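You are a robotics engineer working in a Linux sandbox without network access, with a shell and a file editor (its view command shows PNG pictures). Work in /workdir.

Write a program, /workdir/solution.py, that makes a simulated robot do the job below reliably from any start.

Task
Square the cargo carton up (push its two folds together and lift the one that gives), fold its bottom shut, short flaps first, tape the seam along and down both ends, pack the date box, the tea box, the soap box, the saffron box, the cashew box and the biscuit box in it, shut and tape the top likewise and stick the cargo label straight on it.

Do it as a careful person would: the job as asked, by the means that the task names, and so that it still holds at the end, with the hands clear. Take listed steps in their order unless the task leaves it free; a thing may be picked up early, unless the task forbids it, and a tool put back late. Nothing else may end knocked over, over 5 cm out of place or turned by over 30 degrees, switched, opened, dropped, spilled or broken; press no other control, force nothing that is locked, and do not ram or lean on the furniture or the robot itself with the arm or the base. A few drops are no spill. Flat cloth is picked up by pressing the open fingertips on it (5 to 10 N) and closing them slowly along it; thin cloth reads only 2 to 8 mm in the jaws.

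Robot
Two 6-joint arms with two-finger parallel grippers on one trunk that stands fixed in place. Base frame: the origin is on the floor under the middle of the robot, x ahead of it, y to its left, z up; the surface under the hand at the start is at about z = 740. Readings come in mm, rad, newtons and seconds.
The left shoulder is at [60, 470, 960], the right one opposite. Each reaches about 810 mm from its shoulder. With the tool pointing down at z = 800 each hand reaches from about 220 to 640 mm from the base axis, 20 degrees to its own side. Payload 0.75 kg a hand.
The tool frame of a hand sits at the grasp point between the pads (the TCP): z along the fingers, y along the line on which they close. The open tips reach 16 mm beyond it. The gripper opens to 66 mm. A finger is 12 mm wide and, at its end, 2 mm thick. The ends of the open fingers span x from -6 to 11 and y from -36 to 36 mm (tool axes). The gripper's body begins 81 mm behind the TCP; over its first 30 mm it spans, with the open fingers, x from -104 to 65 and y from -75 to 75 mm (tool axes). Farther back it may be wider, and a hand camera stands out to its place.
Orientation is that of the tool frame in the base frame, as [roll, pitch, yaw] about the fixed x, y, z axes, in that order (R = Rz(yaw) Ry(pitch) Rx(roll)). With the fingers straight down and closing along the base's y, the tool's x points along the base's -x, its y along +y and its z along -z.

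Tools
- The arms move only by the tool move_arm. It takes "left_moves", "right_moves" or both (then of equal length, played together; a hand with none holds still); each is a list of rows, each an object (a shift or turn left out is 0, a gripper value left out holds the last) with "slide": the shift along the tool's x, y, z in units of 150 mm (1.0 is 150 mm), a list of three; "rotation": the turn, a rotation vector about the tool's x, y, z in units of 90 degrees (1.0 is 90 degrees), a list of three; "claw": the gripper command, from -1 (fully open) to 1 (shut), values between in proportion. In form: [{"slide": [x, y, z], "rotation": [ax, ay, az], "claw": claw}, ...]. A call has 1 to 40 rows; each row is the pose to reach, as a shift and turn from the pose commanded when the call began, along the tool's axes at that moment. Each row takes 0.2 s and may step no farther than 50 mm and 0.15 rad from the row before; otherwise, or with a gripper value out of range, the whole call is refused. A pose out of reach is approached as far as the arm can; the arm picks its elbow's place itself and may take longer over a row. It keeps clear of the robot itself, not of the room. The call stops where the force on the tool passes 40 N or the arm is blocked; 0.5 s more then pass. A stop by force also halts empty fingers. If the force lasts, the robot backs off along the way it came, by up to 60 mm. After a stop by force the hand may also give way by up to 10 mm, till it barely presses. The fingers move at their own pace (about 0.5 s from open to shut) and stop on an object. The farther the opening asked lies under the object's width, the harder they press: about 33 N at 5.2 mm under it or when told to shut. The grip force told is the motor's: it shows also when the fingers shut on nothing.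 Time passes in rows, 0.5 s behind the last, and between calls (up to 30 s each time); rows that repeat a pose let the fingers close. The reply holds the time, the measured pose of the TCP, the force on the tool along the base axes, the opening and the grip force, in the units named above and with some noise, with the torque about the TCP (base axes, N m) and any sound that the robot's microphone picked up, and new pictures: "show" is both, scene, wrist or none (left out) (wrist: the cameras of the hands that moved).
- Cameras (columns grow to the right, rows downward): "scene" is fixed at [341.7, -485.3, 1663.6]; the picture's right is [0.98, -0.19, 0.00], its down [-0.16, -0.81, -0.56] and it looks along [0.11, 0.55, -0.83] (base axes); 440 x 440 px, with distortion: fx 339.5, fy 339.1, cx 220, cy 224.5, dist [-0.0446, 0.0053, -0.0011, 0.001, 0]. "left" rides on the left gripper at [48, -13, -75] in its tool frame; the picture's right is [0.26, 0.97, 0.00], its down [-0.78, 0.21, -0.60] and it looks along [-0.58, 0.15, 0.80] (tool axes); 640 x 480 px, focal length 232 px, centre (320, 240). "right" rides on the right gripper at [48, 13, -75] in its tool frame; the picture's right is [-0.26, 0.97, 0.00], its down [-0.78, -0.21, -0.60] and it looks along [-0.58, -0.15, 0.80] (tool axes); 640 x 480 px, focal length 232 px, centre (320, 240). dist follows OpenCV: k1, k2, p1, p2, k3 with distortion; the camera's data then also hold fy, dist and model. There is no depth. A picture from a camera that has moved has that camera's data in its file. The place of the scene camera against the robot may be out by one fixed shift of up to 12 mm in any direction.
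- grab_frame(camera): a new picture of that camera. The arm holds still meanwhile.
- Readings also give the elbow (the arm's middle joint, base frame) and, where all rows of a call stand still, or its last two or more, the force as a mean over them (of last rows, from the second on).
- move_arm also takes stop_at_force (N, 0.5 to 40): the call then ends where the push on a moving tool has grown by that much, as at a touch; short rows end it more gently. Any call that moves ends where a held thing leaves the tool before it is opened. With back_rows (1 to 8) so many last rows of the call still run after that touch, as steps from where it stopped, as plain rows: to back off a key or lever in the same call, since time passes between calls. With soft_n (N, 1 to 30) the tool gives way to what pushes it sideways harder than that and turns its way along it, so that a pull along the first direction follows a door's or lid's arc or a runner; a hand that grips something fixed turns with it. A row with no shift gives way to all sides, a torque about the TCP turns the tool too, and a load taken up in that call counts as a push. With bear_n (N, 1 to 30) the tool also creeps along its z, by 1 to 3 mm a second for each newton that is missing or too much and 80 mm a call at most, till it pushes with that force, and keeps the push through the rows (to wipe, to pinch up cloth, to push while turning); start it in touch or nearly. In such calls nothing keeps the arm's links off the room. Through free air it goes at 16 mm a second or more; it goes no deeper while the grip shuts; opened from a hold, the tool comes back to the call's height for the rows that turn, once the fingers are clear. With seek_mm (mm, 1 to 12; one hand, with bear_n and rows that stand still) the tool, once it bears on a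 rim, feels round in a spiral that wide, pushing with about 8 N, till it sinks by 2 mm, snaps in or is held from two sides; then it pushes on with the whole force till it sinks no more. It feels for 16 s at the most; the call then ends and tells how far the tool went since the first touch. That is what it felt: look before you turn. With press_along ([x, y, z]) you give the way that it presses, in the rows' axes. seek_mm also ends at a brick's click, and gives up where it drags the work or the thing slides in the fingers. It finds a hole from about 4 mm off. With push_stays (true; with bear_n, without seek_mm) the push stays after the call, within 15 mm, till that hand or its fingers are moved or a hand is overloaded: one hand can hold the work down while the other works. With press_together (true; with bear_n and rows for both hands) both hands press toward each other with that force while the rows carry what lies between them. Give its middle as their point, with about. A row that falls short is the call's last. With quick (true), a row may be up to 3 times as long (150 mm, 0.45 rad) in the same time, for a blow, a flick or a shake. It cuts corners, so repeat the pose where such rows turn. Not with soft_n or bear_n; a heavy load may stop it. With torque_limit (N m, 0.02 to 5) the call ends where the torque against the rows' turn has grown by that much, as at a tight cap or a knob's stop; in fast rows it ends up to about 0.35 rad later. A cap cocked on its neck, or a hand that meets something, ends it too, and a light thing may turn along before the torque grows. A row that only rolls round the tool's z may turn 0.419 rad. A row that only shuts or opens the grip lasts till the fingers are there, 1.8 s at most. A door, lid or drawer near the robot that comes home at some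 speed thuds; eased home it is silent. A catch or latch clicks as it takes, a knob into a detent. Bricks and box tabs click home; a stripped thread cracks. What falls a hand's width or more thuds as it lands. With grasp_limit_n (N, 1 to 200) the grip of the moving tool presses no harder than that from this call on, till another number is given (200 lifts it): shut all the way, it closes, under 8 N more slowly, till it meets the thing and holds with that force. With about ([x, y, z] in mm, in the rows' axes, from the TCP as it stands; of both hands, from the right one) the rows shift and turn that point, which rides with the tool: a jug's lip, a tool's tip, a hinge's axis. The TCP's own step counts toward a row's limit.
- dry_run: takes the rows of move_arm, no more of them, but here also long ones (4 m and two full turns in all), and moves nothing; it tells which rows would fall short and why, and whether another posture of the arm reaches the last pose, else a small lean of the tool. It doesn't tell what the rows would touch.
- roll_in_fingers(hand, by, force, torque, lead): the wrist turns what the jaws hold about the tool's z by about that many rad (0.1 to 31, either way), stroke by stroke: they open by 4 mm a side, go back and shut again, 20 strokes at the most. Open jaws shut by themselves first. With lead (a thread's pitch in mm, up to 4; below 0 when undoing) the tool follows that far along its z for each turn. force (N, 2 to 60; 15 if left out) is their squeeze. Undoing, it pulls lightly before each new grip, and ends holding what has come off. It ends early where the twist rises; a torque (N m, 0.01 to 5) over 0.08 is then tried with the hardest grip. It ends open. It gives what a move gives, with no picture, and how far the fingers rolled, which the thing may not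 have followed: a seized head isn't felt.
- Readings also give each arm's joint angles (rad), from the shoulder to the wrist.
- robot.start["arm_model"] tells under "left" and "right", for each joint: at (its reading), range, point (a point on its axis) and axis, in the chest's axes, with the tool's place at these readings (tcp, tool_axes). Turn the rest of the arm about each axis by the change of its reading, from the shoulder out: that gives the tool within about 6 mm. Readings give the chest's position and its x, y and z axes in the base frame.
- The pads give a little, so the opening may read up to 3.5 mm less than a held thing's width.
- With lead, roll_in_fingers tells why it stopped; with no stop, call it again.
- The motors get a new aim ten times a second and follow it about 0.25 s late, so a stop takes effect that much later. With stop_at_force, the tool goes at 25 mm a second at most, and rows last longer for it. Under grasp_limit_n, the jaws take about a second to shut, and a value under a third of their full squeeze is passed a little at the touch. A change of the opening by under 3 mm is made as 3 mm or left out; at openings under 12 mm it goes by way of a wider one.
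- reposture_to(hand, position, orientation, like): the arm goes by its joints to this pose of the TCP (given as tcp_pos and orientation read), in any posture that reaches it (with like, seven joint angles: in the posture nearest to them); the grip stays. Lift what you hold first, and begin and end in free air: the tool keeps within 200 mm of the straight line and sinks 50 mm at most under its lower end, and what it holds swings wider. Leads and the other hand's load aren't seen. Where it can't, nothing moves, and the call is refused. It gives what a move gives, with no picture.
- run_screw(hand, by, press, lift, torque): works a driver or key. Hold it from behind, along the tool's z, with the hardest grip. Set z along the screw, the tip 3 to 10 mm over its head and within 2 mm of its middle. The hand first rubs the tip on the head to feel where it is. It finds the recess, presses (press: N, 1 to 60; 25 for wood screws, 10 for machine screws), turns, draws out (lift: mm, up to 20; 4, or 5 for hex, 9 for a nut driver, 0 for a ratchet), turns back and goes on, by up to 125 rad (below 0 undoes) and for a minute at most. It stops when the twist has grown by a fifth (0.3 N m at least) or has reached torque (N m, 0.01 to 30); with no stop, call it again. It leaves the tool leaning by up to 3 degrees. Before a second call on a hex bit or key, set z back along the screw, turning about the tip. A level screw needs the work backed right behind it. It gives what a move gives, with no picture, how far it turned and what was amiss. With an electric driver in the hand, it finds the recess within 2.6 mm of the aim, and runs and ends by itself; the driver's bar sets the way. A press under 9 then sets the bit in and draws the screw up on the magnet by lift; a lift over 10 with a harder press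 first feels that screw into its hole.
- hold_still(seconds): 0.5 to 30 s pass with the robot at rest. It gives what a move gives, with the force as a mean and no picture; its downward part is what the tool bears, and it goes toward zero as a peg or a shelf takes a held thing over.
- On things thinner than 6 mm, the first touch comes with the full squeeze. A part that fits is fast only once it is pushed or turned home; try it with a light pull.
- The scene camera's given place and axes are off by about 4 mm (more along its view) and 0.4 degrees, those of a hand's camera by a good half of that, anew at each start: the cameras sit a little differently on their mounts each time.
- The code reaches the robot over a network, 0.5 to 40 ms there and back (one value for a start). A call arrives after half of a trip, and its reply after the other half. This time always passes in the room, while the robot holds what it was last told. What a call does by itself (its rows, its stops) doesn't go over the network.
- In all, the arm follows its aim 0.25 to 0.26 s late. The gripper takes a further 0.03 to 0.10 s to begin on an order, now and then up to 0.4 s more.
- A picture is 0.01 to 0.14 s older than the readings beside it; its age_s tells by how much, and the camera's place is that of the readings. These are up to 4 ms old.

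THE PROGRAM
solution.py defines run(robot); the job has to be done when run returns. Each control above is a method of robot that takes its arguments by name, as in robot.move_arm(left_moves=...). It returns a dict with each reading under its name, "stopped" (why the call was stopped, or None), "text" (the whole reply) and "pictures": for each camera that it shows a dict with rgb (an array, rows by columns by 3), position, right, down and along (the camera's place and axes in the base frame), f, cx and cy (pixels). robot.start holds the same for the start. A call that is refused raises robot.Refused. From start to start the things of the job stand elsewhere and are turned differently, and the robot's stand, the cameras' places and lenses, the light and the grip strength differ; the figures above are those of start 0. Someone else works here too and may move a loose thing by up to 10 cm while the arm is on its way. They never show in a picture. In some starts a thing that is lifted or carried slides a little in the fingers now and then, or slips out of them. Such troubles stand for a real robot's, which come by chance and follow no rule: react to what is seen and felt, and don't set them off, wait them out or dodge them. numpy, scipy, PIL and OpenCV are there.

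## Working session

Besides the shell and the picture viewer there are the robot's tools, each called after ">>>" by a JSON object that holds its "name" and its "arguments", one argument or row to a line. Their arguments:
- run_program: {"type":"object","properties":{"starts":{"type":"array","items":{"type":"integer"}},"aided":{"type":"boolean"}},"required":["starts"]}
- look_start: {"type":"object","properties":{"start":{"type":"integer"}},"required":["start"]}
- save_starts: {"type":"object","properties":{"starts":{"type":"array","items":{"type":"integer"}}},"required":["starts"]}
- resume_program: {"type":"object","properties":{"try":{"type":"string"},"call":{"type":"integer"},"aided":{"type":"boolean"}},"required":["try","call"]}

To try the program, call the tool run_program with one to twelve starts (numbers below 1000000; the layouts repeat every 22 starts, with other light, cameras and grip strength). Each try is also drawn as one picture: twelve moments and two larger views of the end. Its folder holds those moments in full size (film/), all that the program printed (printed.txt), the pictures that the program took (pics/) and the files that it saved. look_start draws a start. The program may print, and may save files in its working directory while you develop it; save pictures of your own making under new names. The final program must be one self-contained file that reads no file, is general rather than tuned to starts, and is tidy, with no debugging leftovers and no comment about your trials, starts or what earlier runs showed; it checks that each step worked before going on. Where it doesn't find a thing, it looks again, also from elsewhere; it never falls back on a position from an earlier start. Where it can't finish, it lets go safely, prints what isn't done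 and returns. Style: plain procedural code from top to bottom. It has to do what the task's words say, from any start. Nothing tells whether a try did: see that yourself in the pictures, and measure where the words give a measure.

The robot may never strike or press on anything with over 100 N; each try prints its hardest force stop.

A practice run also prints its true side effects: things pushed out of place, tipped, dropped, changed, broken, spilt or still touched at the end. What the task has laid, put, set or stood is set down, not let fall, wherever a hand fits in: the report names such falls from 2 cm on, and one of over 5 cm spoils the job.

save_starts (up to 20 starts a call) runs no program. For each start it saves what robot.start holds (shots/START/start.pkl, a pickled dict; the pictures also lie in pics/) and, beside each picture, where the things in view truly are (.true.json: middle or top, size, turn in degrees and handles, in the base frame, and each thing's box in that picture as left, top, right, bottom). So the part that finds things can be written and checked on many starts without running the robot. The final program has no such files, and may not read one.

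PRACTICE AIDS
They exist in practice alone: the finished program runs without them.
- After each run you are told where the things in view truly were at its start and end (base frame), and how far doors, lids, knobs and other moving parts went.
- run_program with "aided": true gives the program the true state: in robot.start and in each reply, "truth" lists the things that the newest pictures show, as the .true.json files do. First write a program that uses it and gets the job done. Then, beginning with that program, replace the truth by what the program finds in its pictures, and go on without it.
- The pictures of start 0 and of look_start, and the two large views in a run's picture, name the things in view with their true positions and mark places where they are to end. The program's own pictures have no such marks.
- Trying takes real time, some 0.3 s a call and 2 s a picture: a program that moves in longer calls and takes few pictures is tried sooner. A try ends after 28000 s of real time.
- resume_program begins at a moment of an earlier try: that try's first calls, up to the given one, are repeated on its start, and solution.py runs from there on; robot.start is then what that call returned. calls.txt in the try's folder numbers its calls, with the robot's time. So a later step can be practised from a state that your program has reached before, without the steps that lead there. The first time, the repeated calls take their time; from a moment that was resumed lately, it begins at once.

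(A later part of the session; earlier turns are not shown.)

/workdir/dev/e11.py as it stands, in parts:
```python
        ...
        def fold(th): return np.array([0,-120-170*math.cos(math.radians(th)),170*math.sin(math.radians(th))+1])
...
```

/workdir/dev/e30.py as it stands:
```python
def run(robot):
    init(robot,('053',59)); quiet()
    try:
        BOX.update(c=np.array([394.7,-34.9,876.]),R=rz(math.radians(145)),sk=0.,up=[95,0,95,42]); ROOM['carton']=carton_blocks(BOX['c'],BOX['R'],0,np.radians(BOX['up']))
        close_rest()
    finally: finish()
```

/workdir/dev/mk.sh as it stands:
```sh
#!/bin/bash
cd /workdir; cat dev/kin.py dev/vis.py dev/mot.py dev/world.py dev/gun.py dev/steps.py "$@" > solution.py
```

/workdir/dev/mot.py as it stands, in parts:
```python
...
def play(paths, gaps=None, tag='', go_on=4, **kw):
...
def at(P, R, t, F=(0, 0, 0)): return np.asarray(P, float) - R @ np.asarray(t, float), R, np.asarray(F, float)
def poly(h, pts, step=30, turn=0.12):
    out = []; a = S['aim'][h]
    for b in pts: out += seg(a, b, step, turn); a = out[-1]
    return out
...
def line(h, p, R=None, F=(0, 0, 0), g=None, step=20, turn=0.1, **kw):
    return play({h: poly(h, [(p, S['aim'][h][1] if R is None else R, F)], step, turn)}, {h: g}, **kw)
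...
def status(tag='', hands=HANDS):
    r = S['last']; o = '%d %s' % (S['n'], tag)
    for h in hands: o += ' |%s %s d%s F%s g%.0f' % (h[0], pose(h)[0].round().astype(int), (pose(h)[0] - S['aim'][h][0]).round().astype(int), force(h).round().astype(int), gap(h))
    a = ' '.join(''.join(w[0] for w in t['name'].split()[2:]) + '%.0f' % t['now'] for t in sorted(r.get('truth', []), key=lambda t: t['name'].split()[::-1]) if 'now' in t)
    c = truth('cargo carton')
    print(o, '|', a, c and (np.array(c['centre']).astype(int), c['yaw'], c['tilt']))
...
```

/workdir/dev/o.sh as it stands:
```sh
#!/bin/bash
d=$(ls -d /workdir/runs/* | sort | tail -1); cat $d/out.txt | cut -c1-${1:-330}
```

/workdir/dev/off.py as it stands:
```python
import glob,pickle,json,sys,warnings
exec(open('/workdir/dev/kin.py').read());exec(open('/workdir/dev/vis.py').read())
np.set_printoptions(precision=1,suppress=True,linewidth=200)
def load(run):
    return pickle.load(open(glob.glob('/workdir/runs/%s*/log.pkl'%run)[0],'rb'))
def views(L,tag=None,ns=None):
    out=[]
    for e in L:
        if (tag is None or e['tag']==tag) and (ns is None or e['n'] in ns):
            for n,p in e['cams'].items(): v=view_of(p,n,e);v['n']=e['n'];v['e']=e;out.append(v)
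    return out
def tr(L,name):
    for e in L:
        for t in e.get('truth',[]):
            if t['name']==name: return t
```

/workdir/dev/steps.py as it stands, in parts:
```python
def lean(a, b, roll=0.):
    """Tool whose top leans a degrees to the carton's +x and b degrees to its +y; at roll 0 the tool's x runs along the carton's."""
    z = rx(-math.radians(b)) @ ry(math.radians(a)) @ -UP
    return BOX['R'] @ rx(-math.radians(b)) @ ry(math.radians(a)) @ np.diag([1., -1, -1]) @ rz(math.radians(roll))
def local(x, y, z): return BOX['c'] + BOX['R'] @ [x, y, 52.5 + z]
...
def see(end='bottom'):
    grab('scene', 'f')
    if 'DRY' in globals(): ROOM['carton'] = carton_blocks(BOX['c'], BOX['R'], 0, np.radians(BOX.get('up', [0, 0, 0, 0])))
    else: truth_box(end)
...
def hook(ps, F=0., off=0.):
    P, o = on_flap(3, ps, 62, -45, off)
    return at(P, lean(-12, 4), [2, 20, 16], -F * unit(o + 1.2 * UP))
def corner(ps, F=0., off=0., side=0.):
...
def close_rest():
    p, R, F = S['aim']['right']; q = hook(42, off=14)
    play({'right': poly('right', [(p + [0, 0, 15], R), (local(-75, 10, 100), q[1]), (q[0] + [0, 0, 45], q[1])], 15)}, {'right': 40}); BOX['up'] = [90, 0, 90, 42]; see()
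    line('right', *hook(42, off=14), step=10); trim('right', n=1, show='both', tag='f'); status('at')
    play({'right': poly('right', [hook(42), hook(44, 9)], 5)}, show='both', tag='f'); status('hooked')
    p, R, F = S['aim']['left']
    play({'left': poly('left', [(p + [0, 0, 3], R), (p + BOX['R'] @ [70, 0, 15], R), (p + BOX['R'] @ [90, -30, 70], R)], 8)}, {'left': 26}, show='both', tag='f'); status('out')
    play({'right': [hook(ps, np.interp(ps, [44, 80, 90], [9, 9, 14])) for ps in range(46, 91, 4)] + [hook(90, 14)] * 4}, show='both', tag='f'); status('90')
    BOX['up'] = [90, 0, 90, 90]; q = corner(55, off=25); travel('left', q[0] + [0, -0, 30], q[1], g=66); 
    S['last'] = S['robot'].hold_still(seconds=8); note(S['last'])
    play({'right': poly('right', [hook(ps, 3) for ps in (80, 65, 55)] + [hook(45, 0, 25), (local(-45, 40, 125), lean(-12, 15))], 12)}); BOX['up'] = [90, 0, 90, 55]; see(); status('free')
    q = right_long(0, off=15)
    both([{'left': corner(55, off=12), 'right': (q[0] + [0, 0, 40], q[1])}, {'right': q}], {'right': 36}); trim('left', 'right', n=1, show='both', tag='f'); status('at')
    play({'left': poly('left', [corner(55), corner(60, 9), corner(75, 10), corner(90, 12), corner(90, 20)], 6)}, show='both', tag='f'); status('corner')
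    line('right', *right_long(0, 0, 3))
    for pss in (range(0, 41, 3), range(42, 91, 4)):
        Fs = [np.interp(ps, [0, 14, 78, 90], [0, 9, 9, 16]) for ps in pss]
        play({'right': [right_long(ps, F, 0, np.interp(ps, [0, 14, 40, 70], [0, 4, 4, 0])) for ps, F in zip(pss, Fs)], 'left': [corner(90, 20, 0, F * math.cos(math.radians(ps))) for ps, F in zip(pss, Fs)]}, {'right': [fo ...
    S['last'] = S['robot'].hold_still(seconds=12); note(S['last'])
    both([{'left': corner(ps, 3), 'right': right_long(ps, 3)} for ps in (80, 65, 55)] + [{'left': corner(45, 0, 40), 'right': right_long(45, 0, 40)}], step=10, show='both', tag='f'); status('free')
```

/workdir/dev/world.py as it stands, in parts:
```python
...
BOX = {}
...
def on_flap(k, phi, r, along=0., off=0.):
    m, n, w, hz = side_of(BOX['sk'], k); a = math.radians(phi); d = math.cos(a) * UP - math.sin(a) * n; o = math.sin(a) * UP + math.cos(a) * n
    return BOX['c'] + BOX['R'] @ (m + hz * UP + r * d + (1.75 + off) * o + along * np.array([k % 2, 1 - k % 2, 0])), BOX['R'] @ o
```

```bash
cd /workdir/dev; python3 - <<'E'
s=open('steps.py').read()
s=s.replace("P, o = on_flap(3, ps, 62, -45, off)\n    return at(P, lean(-12, 4), [2, 20, 16]","P, o = on_flap(3, ps, 62, -18, off)\n    return at(P, lean(0, np.interp(ps, [45, 90], [24, 15])), [2, 20, 16]")
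s=s.replace("(local(-75, 10, 100), q[1]), (q[0] + [0, 0, 45], q[1])]","(local(-45, 15, 100), q[1]), (q[0] + [0, 0, 32], q[1])]")
s=s.replace("(local(-45, 40, 125), lean(-12, 15))","(local(-20, 40, 125), lean(-5, 22))")
open('steps.py','w').write(s)
E
./mk.sh dev/e30.py; python3 dry.py 18 -v 2>&1 | grep -v '^[0-9]' | cut -c1-200
```

```text
  dry 60 r 15 [52 30 58 -1 66 85] q4 61 far 569 arms 57 body -8 carton
  dry 62 r 4 [52 30 64 -1 60 84] q4 60 far 553 arms 37 body 28 carton
  dry 63 r 1 [52 30 64  0 60 84] q4 60 far 544 arms 40 body 25 carton
  dry 64 r 8 [52 29 71  0 57 84] q4 57 far 539 arms 25 body -4 carton
  dry 65 l 24 [ 76   2 119 -61  67  57] q4 60 far 424 arms 23 body 17 carton
  dry 66 r 16 [52 33 71 -1 62 85] q4 57 far 525 arms 118 body -22 carton
  dry 67 l 15 [37 26 69 36 71  2] q4 68 far 531 arms 34 body 53 carton
  dry 69 r 21 [49 16 74  6 67 80] q4 57 far 551 arms 31 body -21 carton
  dry 71 l 6 [38 27 74 37 64 -1] q4 64 far 526 arms 102 body 80 carton
  dry 71 r 6 [45 10 89 14 64 72] q4 64 far 509 arms 102 body 62 carton
  dry 72 l 18 [40 32 80 37 58 -3] q4 58 far 515 arms 118 body 14 carton
  dry 73 r 1 [46 12 86 14 65 73] q4 65 far 481 arms 115 body 59 carton
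  dry 74 l 14 [42 32 80 38 59 -3] q4 58 far 501 arms 65 body 1 carton
  dry 74 r 14 [46 18 85 16 57 70] q4 57 far 487 arms 65 body 23 carton
  dry 75 l 13 [40 32 80 37 58 -3] q4 58 far 500 arms 64 body 4 carton
  dry 75 r 13 [46 20 96 22 41 61] q4 41 far 485 arms 64 body -22 carton
  dry 77 l 18 [34 26 71 37 70 -2] q4 59 far 524 arms 67 body 17 carton
  dry 77 r 18 [45 11 88 16 59 70] q4 41 far 481 arms 67 body -22 carton
```

```bash
cd /workdir/dev; sed -i 's/np.interp(ps, \[45, 90\], \[24, 15\])/np.interp(ps, [45, 85], [24, 2])/' steps.py; ./mk.sh dev/e30.py; python3 dry.py 18 -v 2>&1 | grep -v '^[0-9]' | cut -c1-200 | sed -n 5,9p
```

```text
  dry 65 l 24 [ 76   2 119 -61  67  57] q4 60 far 424 arms 23 body 17 carton
  dry 66 r 16 [52 45 48 -3 86 86] q4 58 far 577 arms 118 body -5 carton
  dry 67 l 16 [37 26 69 36 71  2] q4 67 far 532 arms 20 body 101 carton
  dry 69 r 21 [49 16 74  6 67 80] q4 62 far 574 arms 20 body 4 carton
  dry 71 l 6 [38 27 74 37 64 -1] q4 64 far 526 arms 102 body 80 carton
```

>>> {"name": "resume_program", "arguments": {
  "try": "053_start18",
  "call": 59,
  "aided": true
}}

```text
start 18: the program crashed; ended at 137 s after 8 calls; force stops 0; side effects: parcel right bottom is still touched; parcel front bottom is still touched; picture: runs/054_start18/film.png
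truly, at the start (base frame, mm): cargo carton middle [383.0, 102.0, 742.0], turned -86.0 degrees; date box middle [331.0, 334.0, 758.0], turned 96.0 degrees; cargo carton inside top [339.0, 99.0, 828.0], turned -86.0 degrees; tea box middle [611.0, 442.0, 760.0], turned 66.0 degrees; soap box middle [308.0, 450.0, 755.0], turned -153.0 degrees; saffron box middle [509.0, 342.0, 751.0], turned -74.0 degrees; cashew box middle [619.0, 307.0, 759.0], turned 99.0 degrees; biscuit box middle [452.0, 475.0, 757.0], turned -20.0 degrees; cargo label middle [292.0, -286.0, 815.0], turned -101.0 degrees; cargo carton back bottom flap middle [300.0, -74.0, 752.0], turned to 0.0 degrees (shut 90.0, open 0.0); cargo carton back wall middle [394.0, -68.0, 752.0], turned to 178.0 degrees (shut 90.0, open 0.0); cargo carton front bottom flap middle [289.0, 96.0, 742.0], turned to 0.0 degrees (shut 90.0, open 0.0); cargo carton left bottom flap middle [291.0, 131.0, 749.0], turned to 0.0 degrees (shut 90.0, open 0.0); cargo carton left wall middle [381.0, 137.0, 749.0], turned to 2.0 degrees (shut 90.0, open 0.0); cargo carton back top flap middle [488.0, -62.0, 752.0], turned to 0.0 degrees (shut 90.0, open 0.0); cargo carton front top flap middle [477.0, 108.0, 742.0], turned to 0.0 degrees (shut 90.0, open 0.0)
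truly, at the end (base frame, mm): cargo carton middle [351.0, -53.0, 920.0], turned -43.0 degrees; date box middle [331.0, 334.0, 758.0], turned 96.0 degrees; cargo carton inside top [392.0, 30.0, 952.0], turned -43.0 degrees; tea box middle [611.0, 442.0, 760.0], turned 66.0 degrees; soap box middle [308.0, 450.0, 755.0], turned -153.0 degrees; saffron box middle [509.0, 342.0, 751.0], turned -74.0 degrees; cashew box middle [619.0, 307.0, 759.0], turned 99.0 degrees; biscuit box middle [452.0, 475.0, 757.0], turned -20.0 degrees; cargo label middle [290.0, -285.0, 815.0], turned -99.0 degrees; cargo carton right bottom flap middle [445.0, -19.0, 997.0], turned to 107.8 degrees (shut 90.0, open 0.0); cargo carton right wall middle [482.0, -57.0, 997.0], turned to 87.8 degrees (shut 90.0, open 0.0); cargo carton back bottom flap middle [427.0, 101.0, 991.0], turned to 16.7 degrees (shut 90.0, open 0.0); cargo carton front bottom flap middle [310.0, -9.0, 992.0], turned to 0.9 degrees (shut 90.0, open 0.0); cargo carton back wall middle [476.0, 68.0, 920.0], turned to 92.2 degrees (shut 90.0, open 0.0); cargo carton left bottom flap middle [343.0, 74.0, 912.0], turned to 78.4 degrees (shut 90.0, open 0.0); cargo carton back top flap middle [517.0, 24.0, 847.0], turned to 1.2 degrees (shut 90.0, open 0.0)
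truly, parts that move: cargo carton back bottom flap turns from 90 (shut) to 0 (open) degrees: 0 at the start, -1.4 to 42.9 on the way, 16.7 at the end; cargo carton back wall turns from 90 (shut) to 0 (open) degrees: 178 at the start, 91.1 to 178 on the way, 92.2 at the end; cargo carton front bottom flap turns from 90 (shut) to 0 (open) degrees: 0 at the start, -2.8 to 1.3 on the way, 0.9 at the end; cargo carton left bottom flap turns from 90 (shut) to 0 (open) degrees: 0 at the start, 0 to 118.5 on the way, 78.4 at the end; cargo carton left wall turns from 90 (shut) to 0 (open) degrees: 2 at the start, 2 to 88.9 on the way, 87.7 at the end; cargo carton back top flap turns from 90 (shut) to 0 (open) degrees: 0 at the start, 0 to 1.2 on the way, 1.2 at the end; cargo carton front top flap turns from 90 (shut) to 0 (open) degrees: 0 at the start, 0 to 0 on the way, 0 at the end; cargo carton right bottom flap turns from 90 (shut) to 0 (open) degrees: 106.5 at the start, 88.6 to 108.6 on the way, 107.8 at the end
Traceback (most recent call last):
  File "solution.py", line 558, in run
    close_rest()
    ~~~~~~~~~~^^
  File "solution.py", line 541, in close_rest
    play({'right': [hook(ps, np.interp(ps, [44, 80, 90], [9, 9, 14])) for ps in range(46, 91, 4)] + [hook(90, 14)] * 4}, show='both', tag='f'); status('90')
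    ~~~~^^^^^^^^^^^^^^^^^^^^^^^^^^^^^^^^^^^^^^^^^^^^^^^^^^^^^^^^^^^^^^^^^^^^^^^^^^^^^^^^^^^^^^^^^^^^^^^^^^^^^^^^^^^^^^^^^^^^^^^^^^^^^^^^^^^^^^
  File "solution.py", line 237, in play
    if q is None: raise RuntimeError('UNREACHABLE %s %s %d %s' % (h, tag, i, aim[0]))
                  ^^^^^^^^^^^^^^^^^^^^^^^^^^^^^^^^^^^^^^^^^^^^^^^^^^^^^^^^^^^^^^^^^^^
RuntimeError: UNREACHABLE right f 10 [429.4 -33.3 987.2]
```

```bash
cd /workdir/dev; ./o.sh 260
```

```text
carton [408.3 -21.9 915. ] -219.0 2.4
63 f !! stopped in row 1 (left hand): the held thing left the tool; the commanded pose is now the measured one []
64 at |l [384 123 918] d[ 25  44 -16] F[-2  5  2] g10 |r [ 465  -27 1049] d[ 18 -16  20] F[ 3 -5 15] g39 | bbf42 fbf-0 lbf91 rbf89 bw92 lw88 rw88 (array([373, -69, 919]), -37.0, 91)
65 f !! stopped in row 5 (left hand): the held thing left the tool; the commanded pose is now the measured one []
66 hooked |l [384 122 917] d[ 24  42 -17] F[-1  1 -1] g10 |r [ 450  -31 1035] d[ 11 -10  17] F[ 4  0 21] g40 | bbf43 fbf1 lbf89 rbf97 bw92 lw88 rw88 (array([363, -68, 919]), -40.0, 91)
67 out |l [ 324  186 1003] d[16 26 -1] F[ 2 -4  0] g24 |r [ 435  -21 1022] d[-4  0  4] F[ 0  0 13] g40 | bbf17 fbf1 lbf78 rbf108 btf1 bw92 rw88 (array([351, -53, 920]), -43.0, 91)
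Traceback (most recent call last):
  File "solution.py", line 558, in run
    close_rest()
    ~~~~~~~~~~^^
  File "solution.py", line 541, in close_rest
    play({'right': [hook(ps, np.interp(ps, [44, 80, 90], [9, 9, 14])) for ps in range(46, 91, 4)] + [hook(90, 14)] * 4}, show='both', tag='f'); status('90')
    ~~~~^^^^^^^^^^^^^^^^^^^^^^^^^^^^^^^^^^^^^^^^^^^^^^^^^^^^^^^^^^^^^^^^^^^^^^^^^^^^^^^^^^^^^^^^^^^^^^^^^^^^^^^^^^^^^^^^^^^^^^^^^^^^^^^^^^^^^^
  File "solution.py", line 237, in play
    if q is None: raise RuntimeError('UNREACHABLE %s %s %d %s' % (h, tag, i, aim[0]))
                  ^^^^^^^^^^^^^^^^^^^^^^^^^^^^^^^^^^^^^^^^^^^^^^^^^^^^^^^^^^^^^^^^^^^
RuntimeError: UNREACHABLE right f 10 [429.4 -33.3 987.2]
```

```bash
cd /workdir; python3 dev/up.py - 4 all 395,-35,940 380; python3 - <<'E'
exec(open('/workdir/dev/off.py').read())
L=load('054')
for e in L[:5]:
    print(e['n'],e['tag'],e.get('stopped'),e.get('right_tcp_pos'),e.get('right_wrist_force'),e.get('left_tcp_pos'),e.get('left_wrist_force'),[ (t['centre'],t['yaw'],t['tilt']) for t in e.get('truth',[]) if t['name']=='cargo carton'])
E
```

```text
/workdir/runs/054_start18 11 (1500, 900)
60  None [455.1, -43.1, 1037.2] [-2.6, -20.9, 6.8] [372.1, 118.6, 912.6] [-4.6, 17.8, 9.7] [([351.0, -87.0, 915.0], -39.0, 92)]
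61 f None None None None None [([351.0, -87.0, 915.0], -39.0, 92)]
62  None [466.1, -30.3, 1045.8] [-6.4, -24.4, 7.2] [377.7, 127.2, 908.5] [-2.1, 20.7, 5.3] [([365.0, -80.0, 920.0], -37.0, 93)]
63 f stopped in row 1 (left hand): the held thing left the tool; the commanded pose is now the measured one [460.5, -19.7, 1050.0] [-4.8, -5.6, -2.4] [382.3, 136.0, 906.8] [-1.2, -0.2, 3.4] [([372.0, -71.0, 919.0], -37.0, 91)]
64 f None [463.0, -14.8, 1050.9] [2.6, -5.4, 15.0] [382.6, 138.4, 906.3] [-1.6, 4.7, 1.5] [([373.0, -69.0, 919.0], -37.0, 91)]
```

View /workdir/v.png

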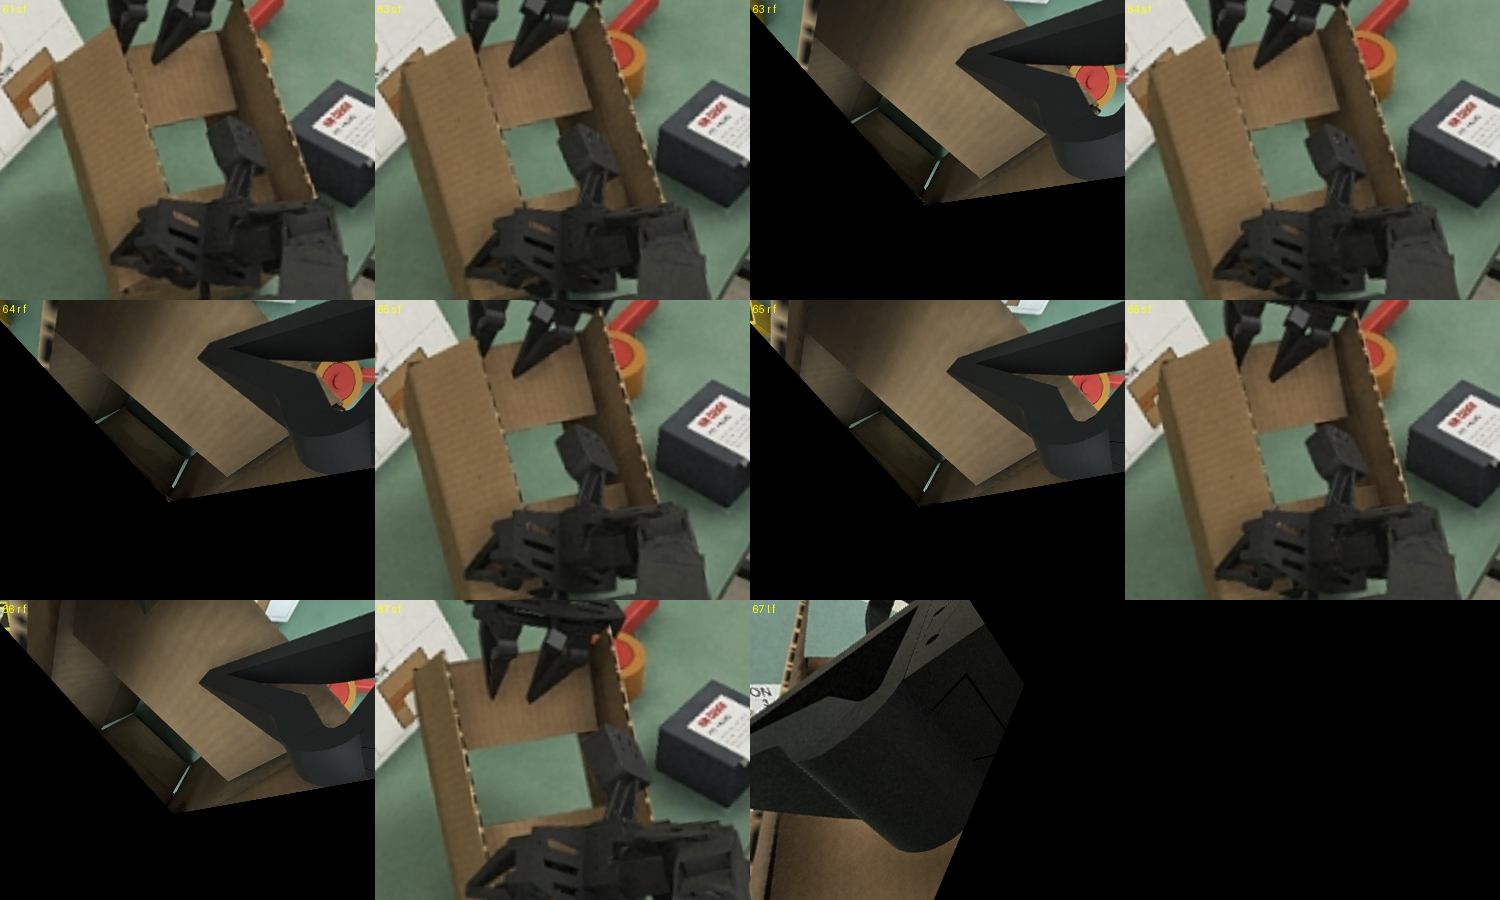

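```bash
cd /workdir/dev; python3 - <<'E'
s=open('steps.py').read()
s=s.replace("""play({'right': poly('right', [(p + [0, 0, 15], R), (local(-45, 15, 100), q[1]), (q[0] + [0, 0, 32], q[1])], 15)}, {'right': 40}); BOX['up'] = [90, 0, 90, 42]; see()""",
"""play({'right': poly('right', [(p + BOX['R'] @ [0, 10, 15], R), (local(-75, 30, 70), R), (local(-45, 25, 108), q[1])], 15)}); BOX['up'] = [90, 0, 90, 42]; see(); q = hook(42, off=14)
    line('right', q[0] + [0, 0, 32], q[1], g=40, step=12)""")
open('steps.py','w').write(s)
E
./mk.sh dev/e30.py; python3 dry.py 18 -v 2>&1 | grep -v '^[0-9]' | cut -c1-200 | head -4
```

```text
  dry 60 r 15 [48 17 74  1 62 80] q4 62 far 564 arms 79 body 2 carton
  dry 62 r 6 [52 30 58 -1 66 85] q4 62 far 557 arms 57 body 57 carton
  dry 63 r 4 [52 30 64 -1 60 84] q4 60 far 553 arms 37 body 28 carton
  dry 64 r 1 [52 30 64  0 60 84] q4 60 far 544 arms 40 body 25 carton
```

>>> {"name": "resume_program", "arguments": {
  "try": "053_start18",
  "call": 59,
  "aided": true
}}

```text
start 18: the program ran to its end; ended at 190 s after 20 calls; force stops 0; side effects: none; picture: runs/055_start18/film.png
truly, at the start (base frame, mm): cargo carton middle [383.0, 102.0, 742.0], turned -86.0 degrees; date box middle [331.0, 334.0, 758.0], turned 96.0 degrees; cargo carton inside top [339.0, 99.0, 828.0], turned -86.0 degrees; tea box middle [611.0, 442.0, 760.0], turned 66.0 degrees; soap box middle [308.0, 450.0, 755.0], turned -153.0 degrees; saffron box middle [509.0, 342.0, 751.0], turned -74.0 degrees; cashew box middle [619.0, 307.0, 759.0], turned 99.0 degrees; biscuit box middle [452.0, 475.0, 757.0], turned -20.0 degrees; cargo label middle [292.0, -286.0, 815.0], turned -101.0 degrees; cargo carton back bottom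 flap middle [300.0, -74.0, 752.0], turned to 0.0 degrees (shut 90.0, open 0.0); cargo carton back wall middle [394.0, -68.0, 752.0], turned to 178.0 degrees (shut 90.0, open 0.0); cargo carton front bottom flap middle [289.0, 96.0, 742.0], turned to 0.0 degrees (shut 90.0, open 0.0); cargo carton left bottom flap middle [291.0, 131.0, 749.0], turned to 0.0 degrees (shut 90.0, open 0.0); cargo carton left wall middle [381.0, 137.0, 749.0], turned to 2.0 degrees (shut 90.0, open 0.0); cargo carton back top flap middle [488.0, -62.0, 752.0], turned to 0.0 degrees (shut 90.0, open 0.0); cargo carton front top flap middle [477.0, 108.0, 742.0], turned to 0.0 degrees (shut 90.0, open 0.0)
truly, at the end (base frame, mm): cargo carton middle [211.0, -31.0, 876.0], turned -76.0 degrees; date box middle [331.0, 334.0, 758.0], turned 96.0 degrees; cargo carton inside top [295.0, -9.0, 921.0], turned -76.0 degrees; tea box middle [611.0, 442.0, 760.0], turned 66.0 degrees; soap box middle [308.0, 450.0, 755.0], turned -153.0 degrees; saffron box middle [509.0, 342.0, 751.0], turned -74.0 degrees; cashew box middle [619.0, 307.0, 759.0], turned 99.0 degrees; biscuit box middle [452.0, 475.0, 757.0], turned -20.0 degrees; cargo label middle [290.0, -285.0, 815.0], turned -99.0 degrees; cargo carton front bottom flap middle [210.0, -31.0, 970.0], turned to -1.3 degrees (shut 90.0, open 0.0); cargo carton back bottom flap middle [370.0, 12.0, 969.0], turned to 12.1 degrees (shut 90.0, open 0.0); cargo carton right bottom flap middle [314.0, -86.0, 934.0], turned to 75.5 degrees (shut 90.0, open 0.0); cargo carton left bottom flap middle [275.0, 68.0, 930.0], turned to 81.5 degrees (shut 90.0, open 0.0); cargo carton back wall middle [378.0, 14.0, 876.0], turned to 89.4 degrees (shut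 90.0, open 0.0); cargo carton left wall middle [265.0, 110.0, 876.0], turned to 90.6 degrees (shut 90.0, open 0.0); cargo carton right wall middle [325.0, -126.0, 876.0], turned to 90.6 degrees (shut 90.0, open 0.0)
truly, parts that move: cargo carton back bottom flap turns from 90 (shut) to 0 (open) degrees: 0 at the start, 0 to 45.3 on the way, 12.1 at the end; cargo carton back wall turns from 90 (shut) to 0 (open) degrees: 178 at the start, 88.8 to 178 on the way, 89.4 at the end; cargo carton front bottom flap turns from 90 (shut) to 0 (open) degrees: 0 at the start, -2.2 to 0 on the way, -1.3 at the end; cargo carton left bottom flap turns from 90 (shut) to 0 (open) degrees: 0 at the start, 0 to 108.6 on the way, 81.5 at the end; cargo carton left wall turns from 90 (shut) to 0 (open) degrees: 2 at the start, 2 to 91.2 on the way, 90.6 at the end; cargo carton back top flap turns from 90 (shut) to 0 (open) degrees: 0 at the start, -0.9 to 0.1 on the way, 0.1 at the end; cargo carton front top flap turns from 90 (shut) to 0 (open) degrees: 0 at the start, 0 to 0 on the way, 0 at the end; cargo carton right bottom flap turns from 90 (shut) to 0 (open) degrees: 108.6 at the start, 75.5 to 108.6 on the way, 75.5 at the end
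```

```bash
cd /workdir/dev; ./o.sh 260
```

```text
carton [397.5 -34.  876. ] -215.0 2.3
64 at |l [359  80 935] d[-1  1  1] F[-2  2 12] g8 |r [433 -19 991] d[-2  2  1] F[0 1 2] g40 | bbf41 fbf-1 lbf96 rbf89 bw92 lw88 rw88 (array([ 345, -103,  876]), -35.0, 90)
65 hooked |l [357  78 935] d[-2 -1  1] F[-2  0 13] g9 |r [424 -29 970] d[-4  2 -9] F[ 4  5 10] g41 | bbf45 fbf-1 lbf96 rbf88 bw91 lw89 rw89 (array([ 342, -107,  876]), -36.0, 90)
66 out |l [ 303  153 1001] d[ 0 -2 -3] F[ 0 -3 -1] g26 |r [420 -32 962] d[ -9  -1 -17] F[-1  0  1] g40 | bbf20 fbf-1 lbf86 rbf79 rtf-0 bw89 lw91 rw91 (array([245, -24, 876]), -58.0, 90)
67 90 |l [ 303  154 1001] d[ 0 -1 -3] F[ 0 -4 -1] g26 |r [420 -43 943] d[ 1  1 -1] F[ 3  1 18] g41 | bbf19 lbf86 rbf89 btf-1 rtf-0 bw89 lw91 rw91 (array([231, -19, 876]), -64.0, 90)
carton [312.2  24.4 876. ] -241.0 0.5
71 free |l [ 424   63 1006] d[-1  0 -1] F[-2  1  0] g66 |r [ 389  -74 1044] d[ -2   5 -10] F[4 2 1] g40 | bbf16 fbf-1 lbf80 rbf83 bw90 lw90 rw90 (array([236, -17, 876]), -61.0, 90)
73 at |l [372  98 965] d[ 1  0 -2] F[ 6 -3  1] g66 |r [ 238  -32 1013] d[-1  0 -2] F[1 1 1] g36 | bbf17 fbf-1 lbf80 rbf83 bw90 lw90 rw90 (array([208, -25, 875]), -71.0, 82)
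74 corner |l [378 101 933] d[23 12  7] F[13  1 18] g66 |r [ 238  -33 1013] d[-2  0 -2] F[0 1 1] g36 | bbf14 fbf-1 lbf80 rbf79 btf0 bw90 lw90 (array([196, -27, 872]), -78.0, 84)
76 39 |l [376 100 932] d[21 11  6] F[19  1 18] g65 |r [289 -14 983] d[  5  -6 -12] F[ 0 -1  0] g36 | bbf12 fbf-1 lbf80 rbf77 bw90 lw90 rw90 (array([194, -27, 872]), -78.0, 84)
77 90 |l [377 101 931] d[22 12  5] F[12 -2 18] g66 |r [286 -11 922] d[ -5  -7 -20] F[2 5 3] g0 | bbf12 fbf-2 lbf80 rbf88 btf0 bw90 lw90 (array([195, -27, 872]), -78.0, 85)
79 free |l [387 109 997] d[-8 -2  5] F[-4  2  0] g66 |r [ 263  -21 1009] d[  0  -2 -11] F[ 0  1 -1] g0 | bbf12 fbf-1 lbf82 rbf76 bw89 lw91 rw91 (array([211, -31, 876]), -76.0, 90)
```

```bash
cd /workdir/dev; python3 - <<'E'
s=open('steps.py').read()
s=s.replace("""    play({'left': poly('left', [(p + [0, 0, 3], R), (p + BOX['R'] @ [70, 0, 15], R), (p + BOX['R'] @ [90, -30, 70], R)], 8)}, {'left': 26}, show='both', tag='f'); status('out')
""","""    for d in (8, 25, 50, 90): line('left', p - R[:, 2] * d, R, F * (d < 10) / 2, g=28, step=8, show='both', tag='f'); status('out')
""")
open('steps.py','w').write(s)
E
./mk.sh dev/e30.py; python3 dry.py 18 -v 2>&1 | grep -v '^[0-9]' | cut -c1-200 | sed -n 5,12p
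```

```text
  dry 65 r 8 [52 29 71  0 57 84] q4 57 far 539 arms 25 body -4 carton
  dry 66 l 3 [ 71  23 103 -64  61  60] q4 60 far 421 arms 29 body 19 carton
  dry 67 l 3 [ 73  21 103 -63  63  59] q4 62 far 421 arms 34 body 23 carton
  dry 68 l 4 [ 76  19 103 -61  66  59] q4 64 far 420 arms 48 body 23 carton
  dry 69 l 5 [ 81  17 103 -59  71  58] q4 67 far 422 arms 72 body 29 carton
  dry 70 r 16 [52 45 48 -3 86 86] q4 58 far 577 arms 95 body -5 carton
  dry 71 l 23 [37 26 69 36 71  2] q4 57 far 531 arms 20 body 73 carton
  dry 73 r 21 [49 16 74  6 67 80] q4 62 far 574 arms 20 body 4 carton
```

>>> {"name": "resume_program", "arguments": {
  "try": "053_start18",
  "call": 59,
  "aided": true
}}

```text
start 18: the program ran to its end; ended at 191 s after 23 calls; force stops 0; side effects: none; picture: runs/056_start18/film.png
truly, at the start (base frame, mm): cargo carton middle [383.0, 102.0, 742.0], turned -86.0 degrees; date box middle [331.0, 334.0, 758.0], turned 96.0 degrees; cargo carton inside top [339.0, 99.0, 828.0], turned -86.0 degrees; tea box middle [611.0, 442.0, 760.0], turned 66.0 degrees; soap box middle [308.0, 450.0, 755.0], turned -153.0 degrees; saffron box middle [509.0, 342.0, 751.0], turned -74.0 degrees; cashew box middle [619.0, 307.0, 759.0], turned 99.0 degrees; biscuit box middle [452.0, 475.0, 757.0], turned -20.0 degrees; cargo label middle [292.0, -286.0, 815.0], turned -101.0 degrees; cargo carton back bottom flap middle [300.0, -74.0, 752.0], turned to 0.0 degrees (shut 90.0, open 0.0); cargo carton back wall middle [394.0, -68.0, 752.0], turned to 178.0 degrees (shut 90.0, open 0.0); cargo carton front bottom flap middle [289.0, 96.0, 742.0], turned to 0.0 degrees (shut 90.0, open 0.0); cargo carton left bottom flap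 middle [291.0, 131.0, 749.0], turned to 0.0 degrees (shut 90.0, open 0.0); cargo carton left wall middle [381.0, 137.0, 749.0], turned to 2.0 degrees (shut 90.0, open 0.0); cargo carton back top flap middle [488.0, -62.0, 752.0], turned to 0.0 degrees (shut 90.0, open 0.0); cargo carton front top flap middle [477.0, 108.0, 742.0], turned to 0.0 degrees (shut 90.0, open 0.0)
truly, at the end (base frame, mm): cargo carton middle [220.0, -100.0, 876.0], turned -69.0 degrees; date box middle [331.0, 334.0, 758.0], turned 96.0 degrees; cargo carton inside top [301.0, -69.0, 921.0], turned -69.0 degrees; tea box middle [611.0, 442.0, 760.0], turned 66.0 degrees; soap box middle [308.0, 450.0, 755.0], turned -153.0 degrees; saffron box middle [509.0, 342.0, 751.0], turned -74.0 degrees; cashew box middle [619.0, 307.0, 759.0], turned 99.0 degrees; biscuit box middle [452.0, 475.0, 757.0], turned -20.0 degrees; cargo label middle [290.0, -285.0, 815.0], turned -99.0 degrees; cargo carton front bottom flap middle [219.0, -100.0, 970.0], turned to -1.2 degrees (shut 90.0, open 0.0); cargo carton left bottom flap middle [271.0, 6.0, 940.0], turned to 66.5 degrees (shut 90.0, open 0.0); cargo carton back bottom flap middle [377.0, -42.0, 970.0], turned to 8.0 degrees (shut 90.0, open 0.0); cargo carton right bottom flap middle [331.0, -144.0, 931.0], turned to 79.6 degrees (shut 90.0, open 0.0); cargo carton back wall middle [383.0, -40.0, 876.0], turned to 91.0 degrees (shut 90.0, open 0.0); cargo carton left wall middle [258.0, 44.0, 876.0], turned to 89.0 degrees (shut 90.0, open 0.0); cargo carton right wall middle [345.0, -184.0, 876.0], turned to 89.0 degrees (shut 90.0, open 0.0)
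truly, parts that move: cargo carton back bottom flap turns from 90 (shut) to 0 (open) degrees: 0 at the start, 0 to 45.1 on the way, 8 at the end; cargo carton back wall turns from 90 (shut) to 0 (open) degrees: 178 at the start, 88.7 to 178 on the way, 91 at the end; cargo carton front bottom flap turns from 90 (shut) to 0 (open) degrees: 0 at the start, -1.4 to 0 on the way, -1.2 at the end; cargo carton left bottom flap turns from 90 (shut) to 0 (open) degrees: 0 at the start, 0 to 108.6 on the way, 66.5 at the end; cargo carton left wall turns from 90 (shut) to 0 (open) degrees: 2 at the start, 2 to 90.8 on the way, 89 at the end; cargo carton back top flap turns from 90 (shut) to 0 (open) degrees: 0 at the start, -6.3 to 0 on the way, -0.8 at the end; cargo carton front top flap turns from 90 (shut) to 0 (open) degrees: 0 at the start, 0 to 0 on the way, 0 at the end; cargo carton right bottom flap turns from 90 (shut) to 0 (open) degrees: 108.6 at the start, 79.6 to 108.6 on the way, 79.6 at the end
```

```bash
cd /workdir/dev; ./o.sh 260
```

```text
carton [397.5 -34.  876. ] -215.0 2.3
64 at |l [359  80 935] d[-1  1  1] F[-2  3 14] g8 |r [434 -19 992] d[-1  2  2] F[0 0 2] g40 | bbf41 fbf-1 lbf96 rbf89 bw92 lw88 rw88 (array([ 345, -103,  876]), -35.0, 90)
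65 hooked |l [358  78 935] d[-2 -1  1] F[-2 -2 13] g9 |r [425 -29 971] d[-3  2 -9] F[ 4  5 10] g41 | bbf45 fbf-1 lbf96 rbf88 bw92 lw88 rw88 (array([ 342, -106,  876]), -36.0, 90)
66 out |l [358  79 943] d[5 0 5] F[ 3 -1  9] g27 |r [425 -30 969] d[ -4   1 -10] F[2 4 6] g41 | bbf43 fbf-1 lbf95 rbf88 bw92 lw88 rw88 (array([ 339, -111,  876]), -36.0, 90)
67 out |l [344  78 944] d[ 6  0 -3] F[ 2 -5  1] g28 |r [420 -30 966] d[ -8   1 -13] F[0 2 2] g40 | bbf28 fbf-1 lbf94 rbf83 bw89 lw91 rw91 (array([ 314, -113,  876]), -41.0, 90)
68 out |l [321  78 952] d[ 5  1 -7] F[ 2 -5 -2] g28 |r [420 -32 964] d[ -8  -1 -15] F[0 0 3] g40 | bbf24 fbf-1 lbf86 rbf82 bw89 lw91 rw91 (array([ 306, -115,  876]), -37.0, 89)
69 out |l [287  77 969] d[  5   2 -10] F[ 2 -2 -2] g28 |r [419 -32 963] d[ -9  -1 -16] F[0 1 2] g40 | bbf23 fbf-1 lbf86 rbf82 bw89 lw91 rw91 (array([ 290, -115,  888]), -30.0, 90)
70 90 |l [284  75 969] d[  2   1 -10] F[ 0 -3 -3] g28 |r [421 -35 952] d[2 8 8] F[ 5  5 18] g42 | bbf26 fbf-1 lbf86 rbf86 bw89 lw91 rw91 (array([ 281, -119,  887]), -33.0, 90)
carton [318.6 -19.6 876. ] -233.0 1.5
74 free |l [ 422   63 1005] d[-2  0 -2] F[-2  2  0] g66 |r [ 389  -73 1044] d[ -2   5 -10] F[3 4 0] g40 | bbf9 fbf-1 lbf67 rbf84 bw92 lw88 rw88 (array([248, -70, 876]), -53.0, 90)
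76 at |l [370  62 963] d[ 3  2 -3] F[ 7 -3  1] g66 |r [ 253  -85 1016] d[-1  0  1] F[1 0 2] g36 | bbf9 fbf-1 lbf67 rbf84 bw92 lw88 rw88 (array([218, -85, 876]), -66.0, 82)
77 corner |l [376  67 923] d[23 17 -3] F[13  0 17] g66 |r [ 253  -85 1015] d[-1  0  0] F[0 0 0] g36 | bbf9 fbf-1 lbf67 rbf83 bw91 lw89 rw89 (array([198, -91, 873]), -78.0, 88)
79 39 |l [375  66 923] d[22 16 -3] F[16  4 15] g65 |r [295 -58 983] d[  1  -3 -12] F[0 0 1] g36 | bbf9 fbf-1 lbf67 rbf83 bw91 lw89 rw89 (array([197, -91, 873]), -78.0, 88)
80 90 |l [376  66 923] d[22 17 -3] F[12  0 17] g66 |r [293 -60 918] d[ -7 -11 -24] F[1 0 1] g0 | bbf9 fbf-1 lbf67 rbf83 bw91 lw89 rw89 (array([197, -91, 873]), -78.0, 88)
82 free |l [379  73 986] d[-11  -4  -6] F[-2  0 -2] g66 |r [ 274  -71 1007] d[ -1  -2 -13] F[ 0  0 -2] g0 | bbf8 fbf-1 lbf66 rbf80 bw91 lw89 rw89 (array([ 220, -100,  876]), -69.0, 90)
```

```bash
cd /workdir; python3 dev/up.py - 4 scene,right 430,-25,970 200 64,65,66,67
```

```text
/workdir/runs/056_start18 6 (1500, 600)
```

View /workdir/v.png

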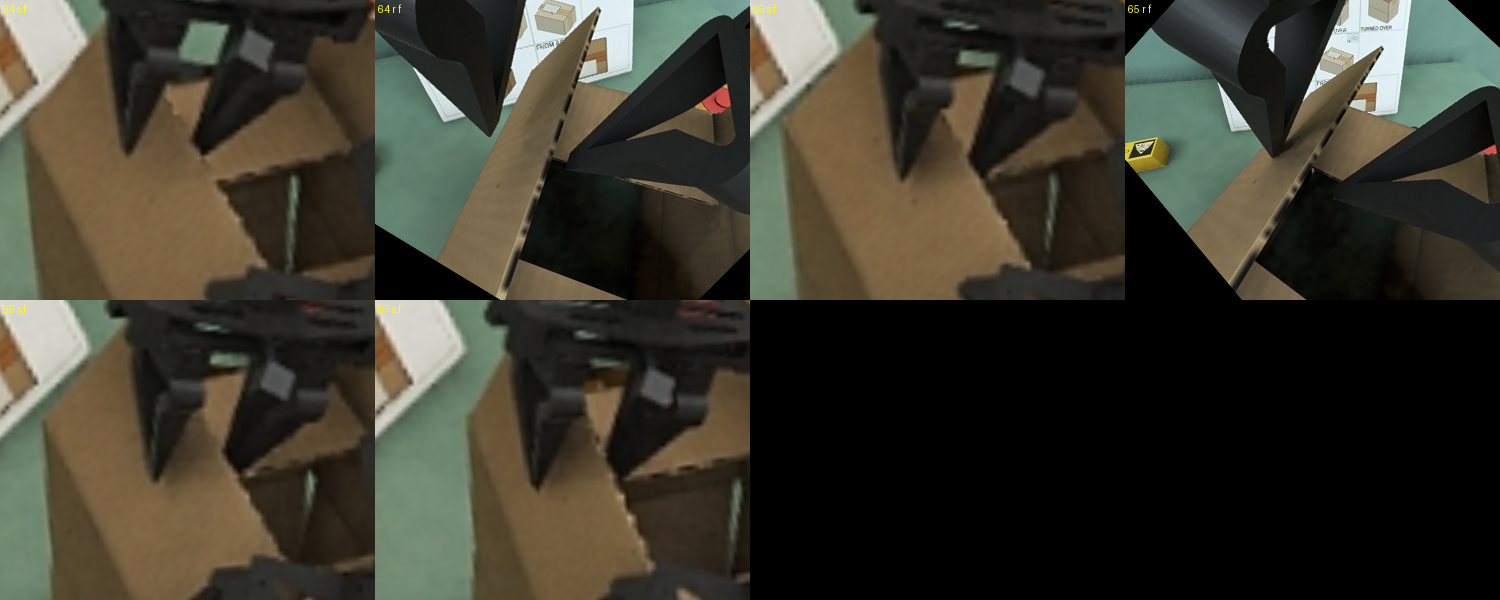

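```bash
cd /workdir/dev
cat e18.py | head -50; cat e19.py | head -50
```

```text
def run(robot):
    init(robot,('035',116)); quiet()
    try:
        BOX.update(c=np.array([356,-18.5,876.]),up=[90,0,90,0]); from_truth(rz(1.57))
        both([{h:(S['aim'][h][0]+[0,-40*SIDE[h],90],S['aim'][h][1]) for h in HANDS}])
        travel('right',[400,-300,1050],tilted(20,20,0),g=0)
        def hold(c,B,out=0):
            R=B@frame([-0.42,0,-0.9],[1,0,0]); return at(c+B@[10,-86.75,112]-out*R[:,2],R,[2,0,0])
        c,B=BOX['c'],BOX['R']
        travel('left',*hold(c,B,55),g=36); trim('left',n=1); line('left',*hold(c,B)); grip('left',0,4)
        c2=np.array([410,40,876.]); B2=rz(math.radians(150))
        play({'left':poly('left',[hold(c+[10,20,25],B),hold(c2+[0,0,25],B2),hold(c2-[0,0,6],B2)],12)})
        grip('left',36,4); line('left',*hold(c2,B2,60),show='scene',tag='f'); BOX['c']=c2; from_truth(B2); status()
        B=BOX['R']
        def fp(h,phi,F=0,off=0):
            if h=='right':
                P,o=on_flap(1,phi,70,np.interp(phi,[25,75],[0,-35]),off); return at(P,B@tilted(-90,45,0),[-2,0,16],-F*o)
            P,o=on_flap(3,phi,np.interp(phi,[30,90],[66,53]),np.interp(phi,[25,75],[0,70]),off)
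            return at(P,B@tilted(180,np.interp(phi,[30,90],[20,40]),0),[0,33,16],-F*o*np.interp(phi,[70,90],[1.2,2]))
        travel('right',*fp('right',0,off=25),g=0); p,R,F=fp('left',0,off=20); travel('left',p+[0,0,45],R,g=66); line('left',p,R)
        trim('left','right',n=2)
        for a,b in ((0,30),(40,60),(70,90)):
            both([{h:fp(h,phi,min(phi/3,8)) for h in HANDS} for phi in range(a,b+1,10)],step=5,show='scene',tag='f'); status(str(b)); print(clearance('left',S['q']['left'],without=['carton']))
        line('right',S['aim']['right'][0]+[-20,-40,70],show='both',tag='f'); status()
    finally: finish()
def run(robot):
    init(robot,('031',52)); quiet()
    try:
        BOX.update(c=np.array([356,-18.5,876.]),up=[42,0,42,0]); from_truth(rz(1.57))
        K={'left':0,'right':2}
        def fp(h,phi,F=0,off=0):
            P,o=on_flap(K[h],phi,70,0,off); return at(P,BOX['R']@tilted(180-90*K[h],np.interp(phi,[40,140],[25,17]),180),[4,0,16],-F*o)
        def ang():
            r=grab('scene'); return [t['now'] for t in r['truth'] if 'bottom' in t['name'] and 't b' in t['name'] and 'front' not in t['name']]+[t['now'] for t in r['truth'] if 'back' in t['name'] and 'top' not in t['name']]
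        def wait(s):
            r=S['last']=robot.hold_still(seconds=s); note(r,'wait')
        for h in HANDS: travel(h,*fp(h,42,off=25),g=0)
        trim('left','right',n=2); back=35
        for top,hold,step in ((78,0,45),(78,0,4),(78,30,45),(78,0,45),(110,0,45),(110,0,4),(110,30,45),(110,0,45),(143,0,45),(143,0,4),(143,10,4),(143,30,4),(143,0,4),(100,0,45)):
            both([{h:fp(h,phi,6) for h in HANDS} for phi in np.linspace(back+10,top,5)],step=10)
            if hold: wait(hold)
            a=ang(); back=top*0.4
            both([{h:fp(h,phi,0,4) for h in HANDS} for phi in np.linspace(top,back,4)[1:]],step=step,turn=0.14)
            print(top,hold,step,a,ang())
    finally: finish()
```

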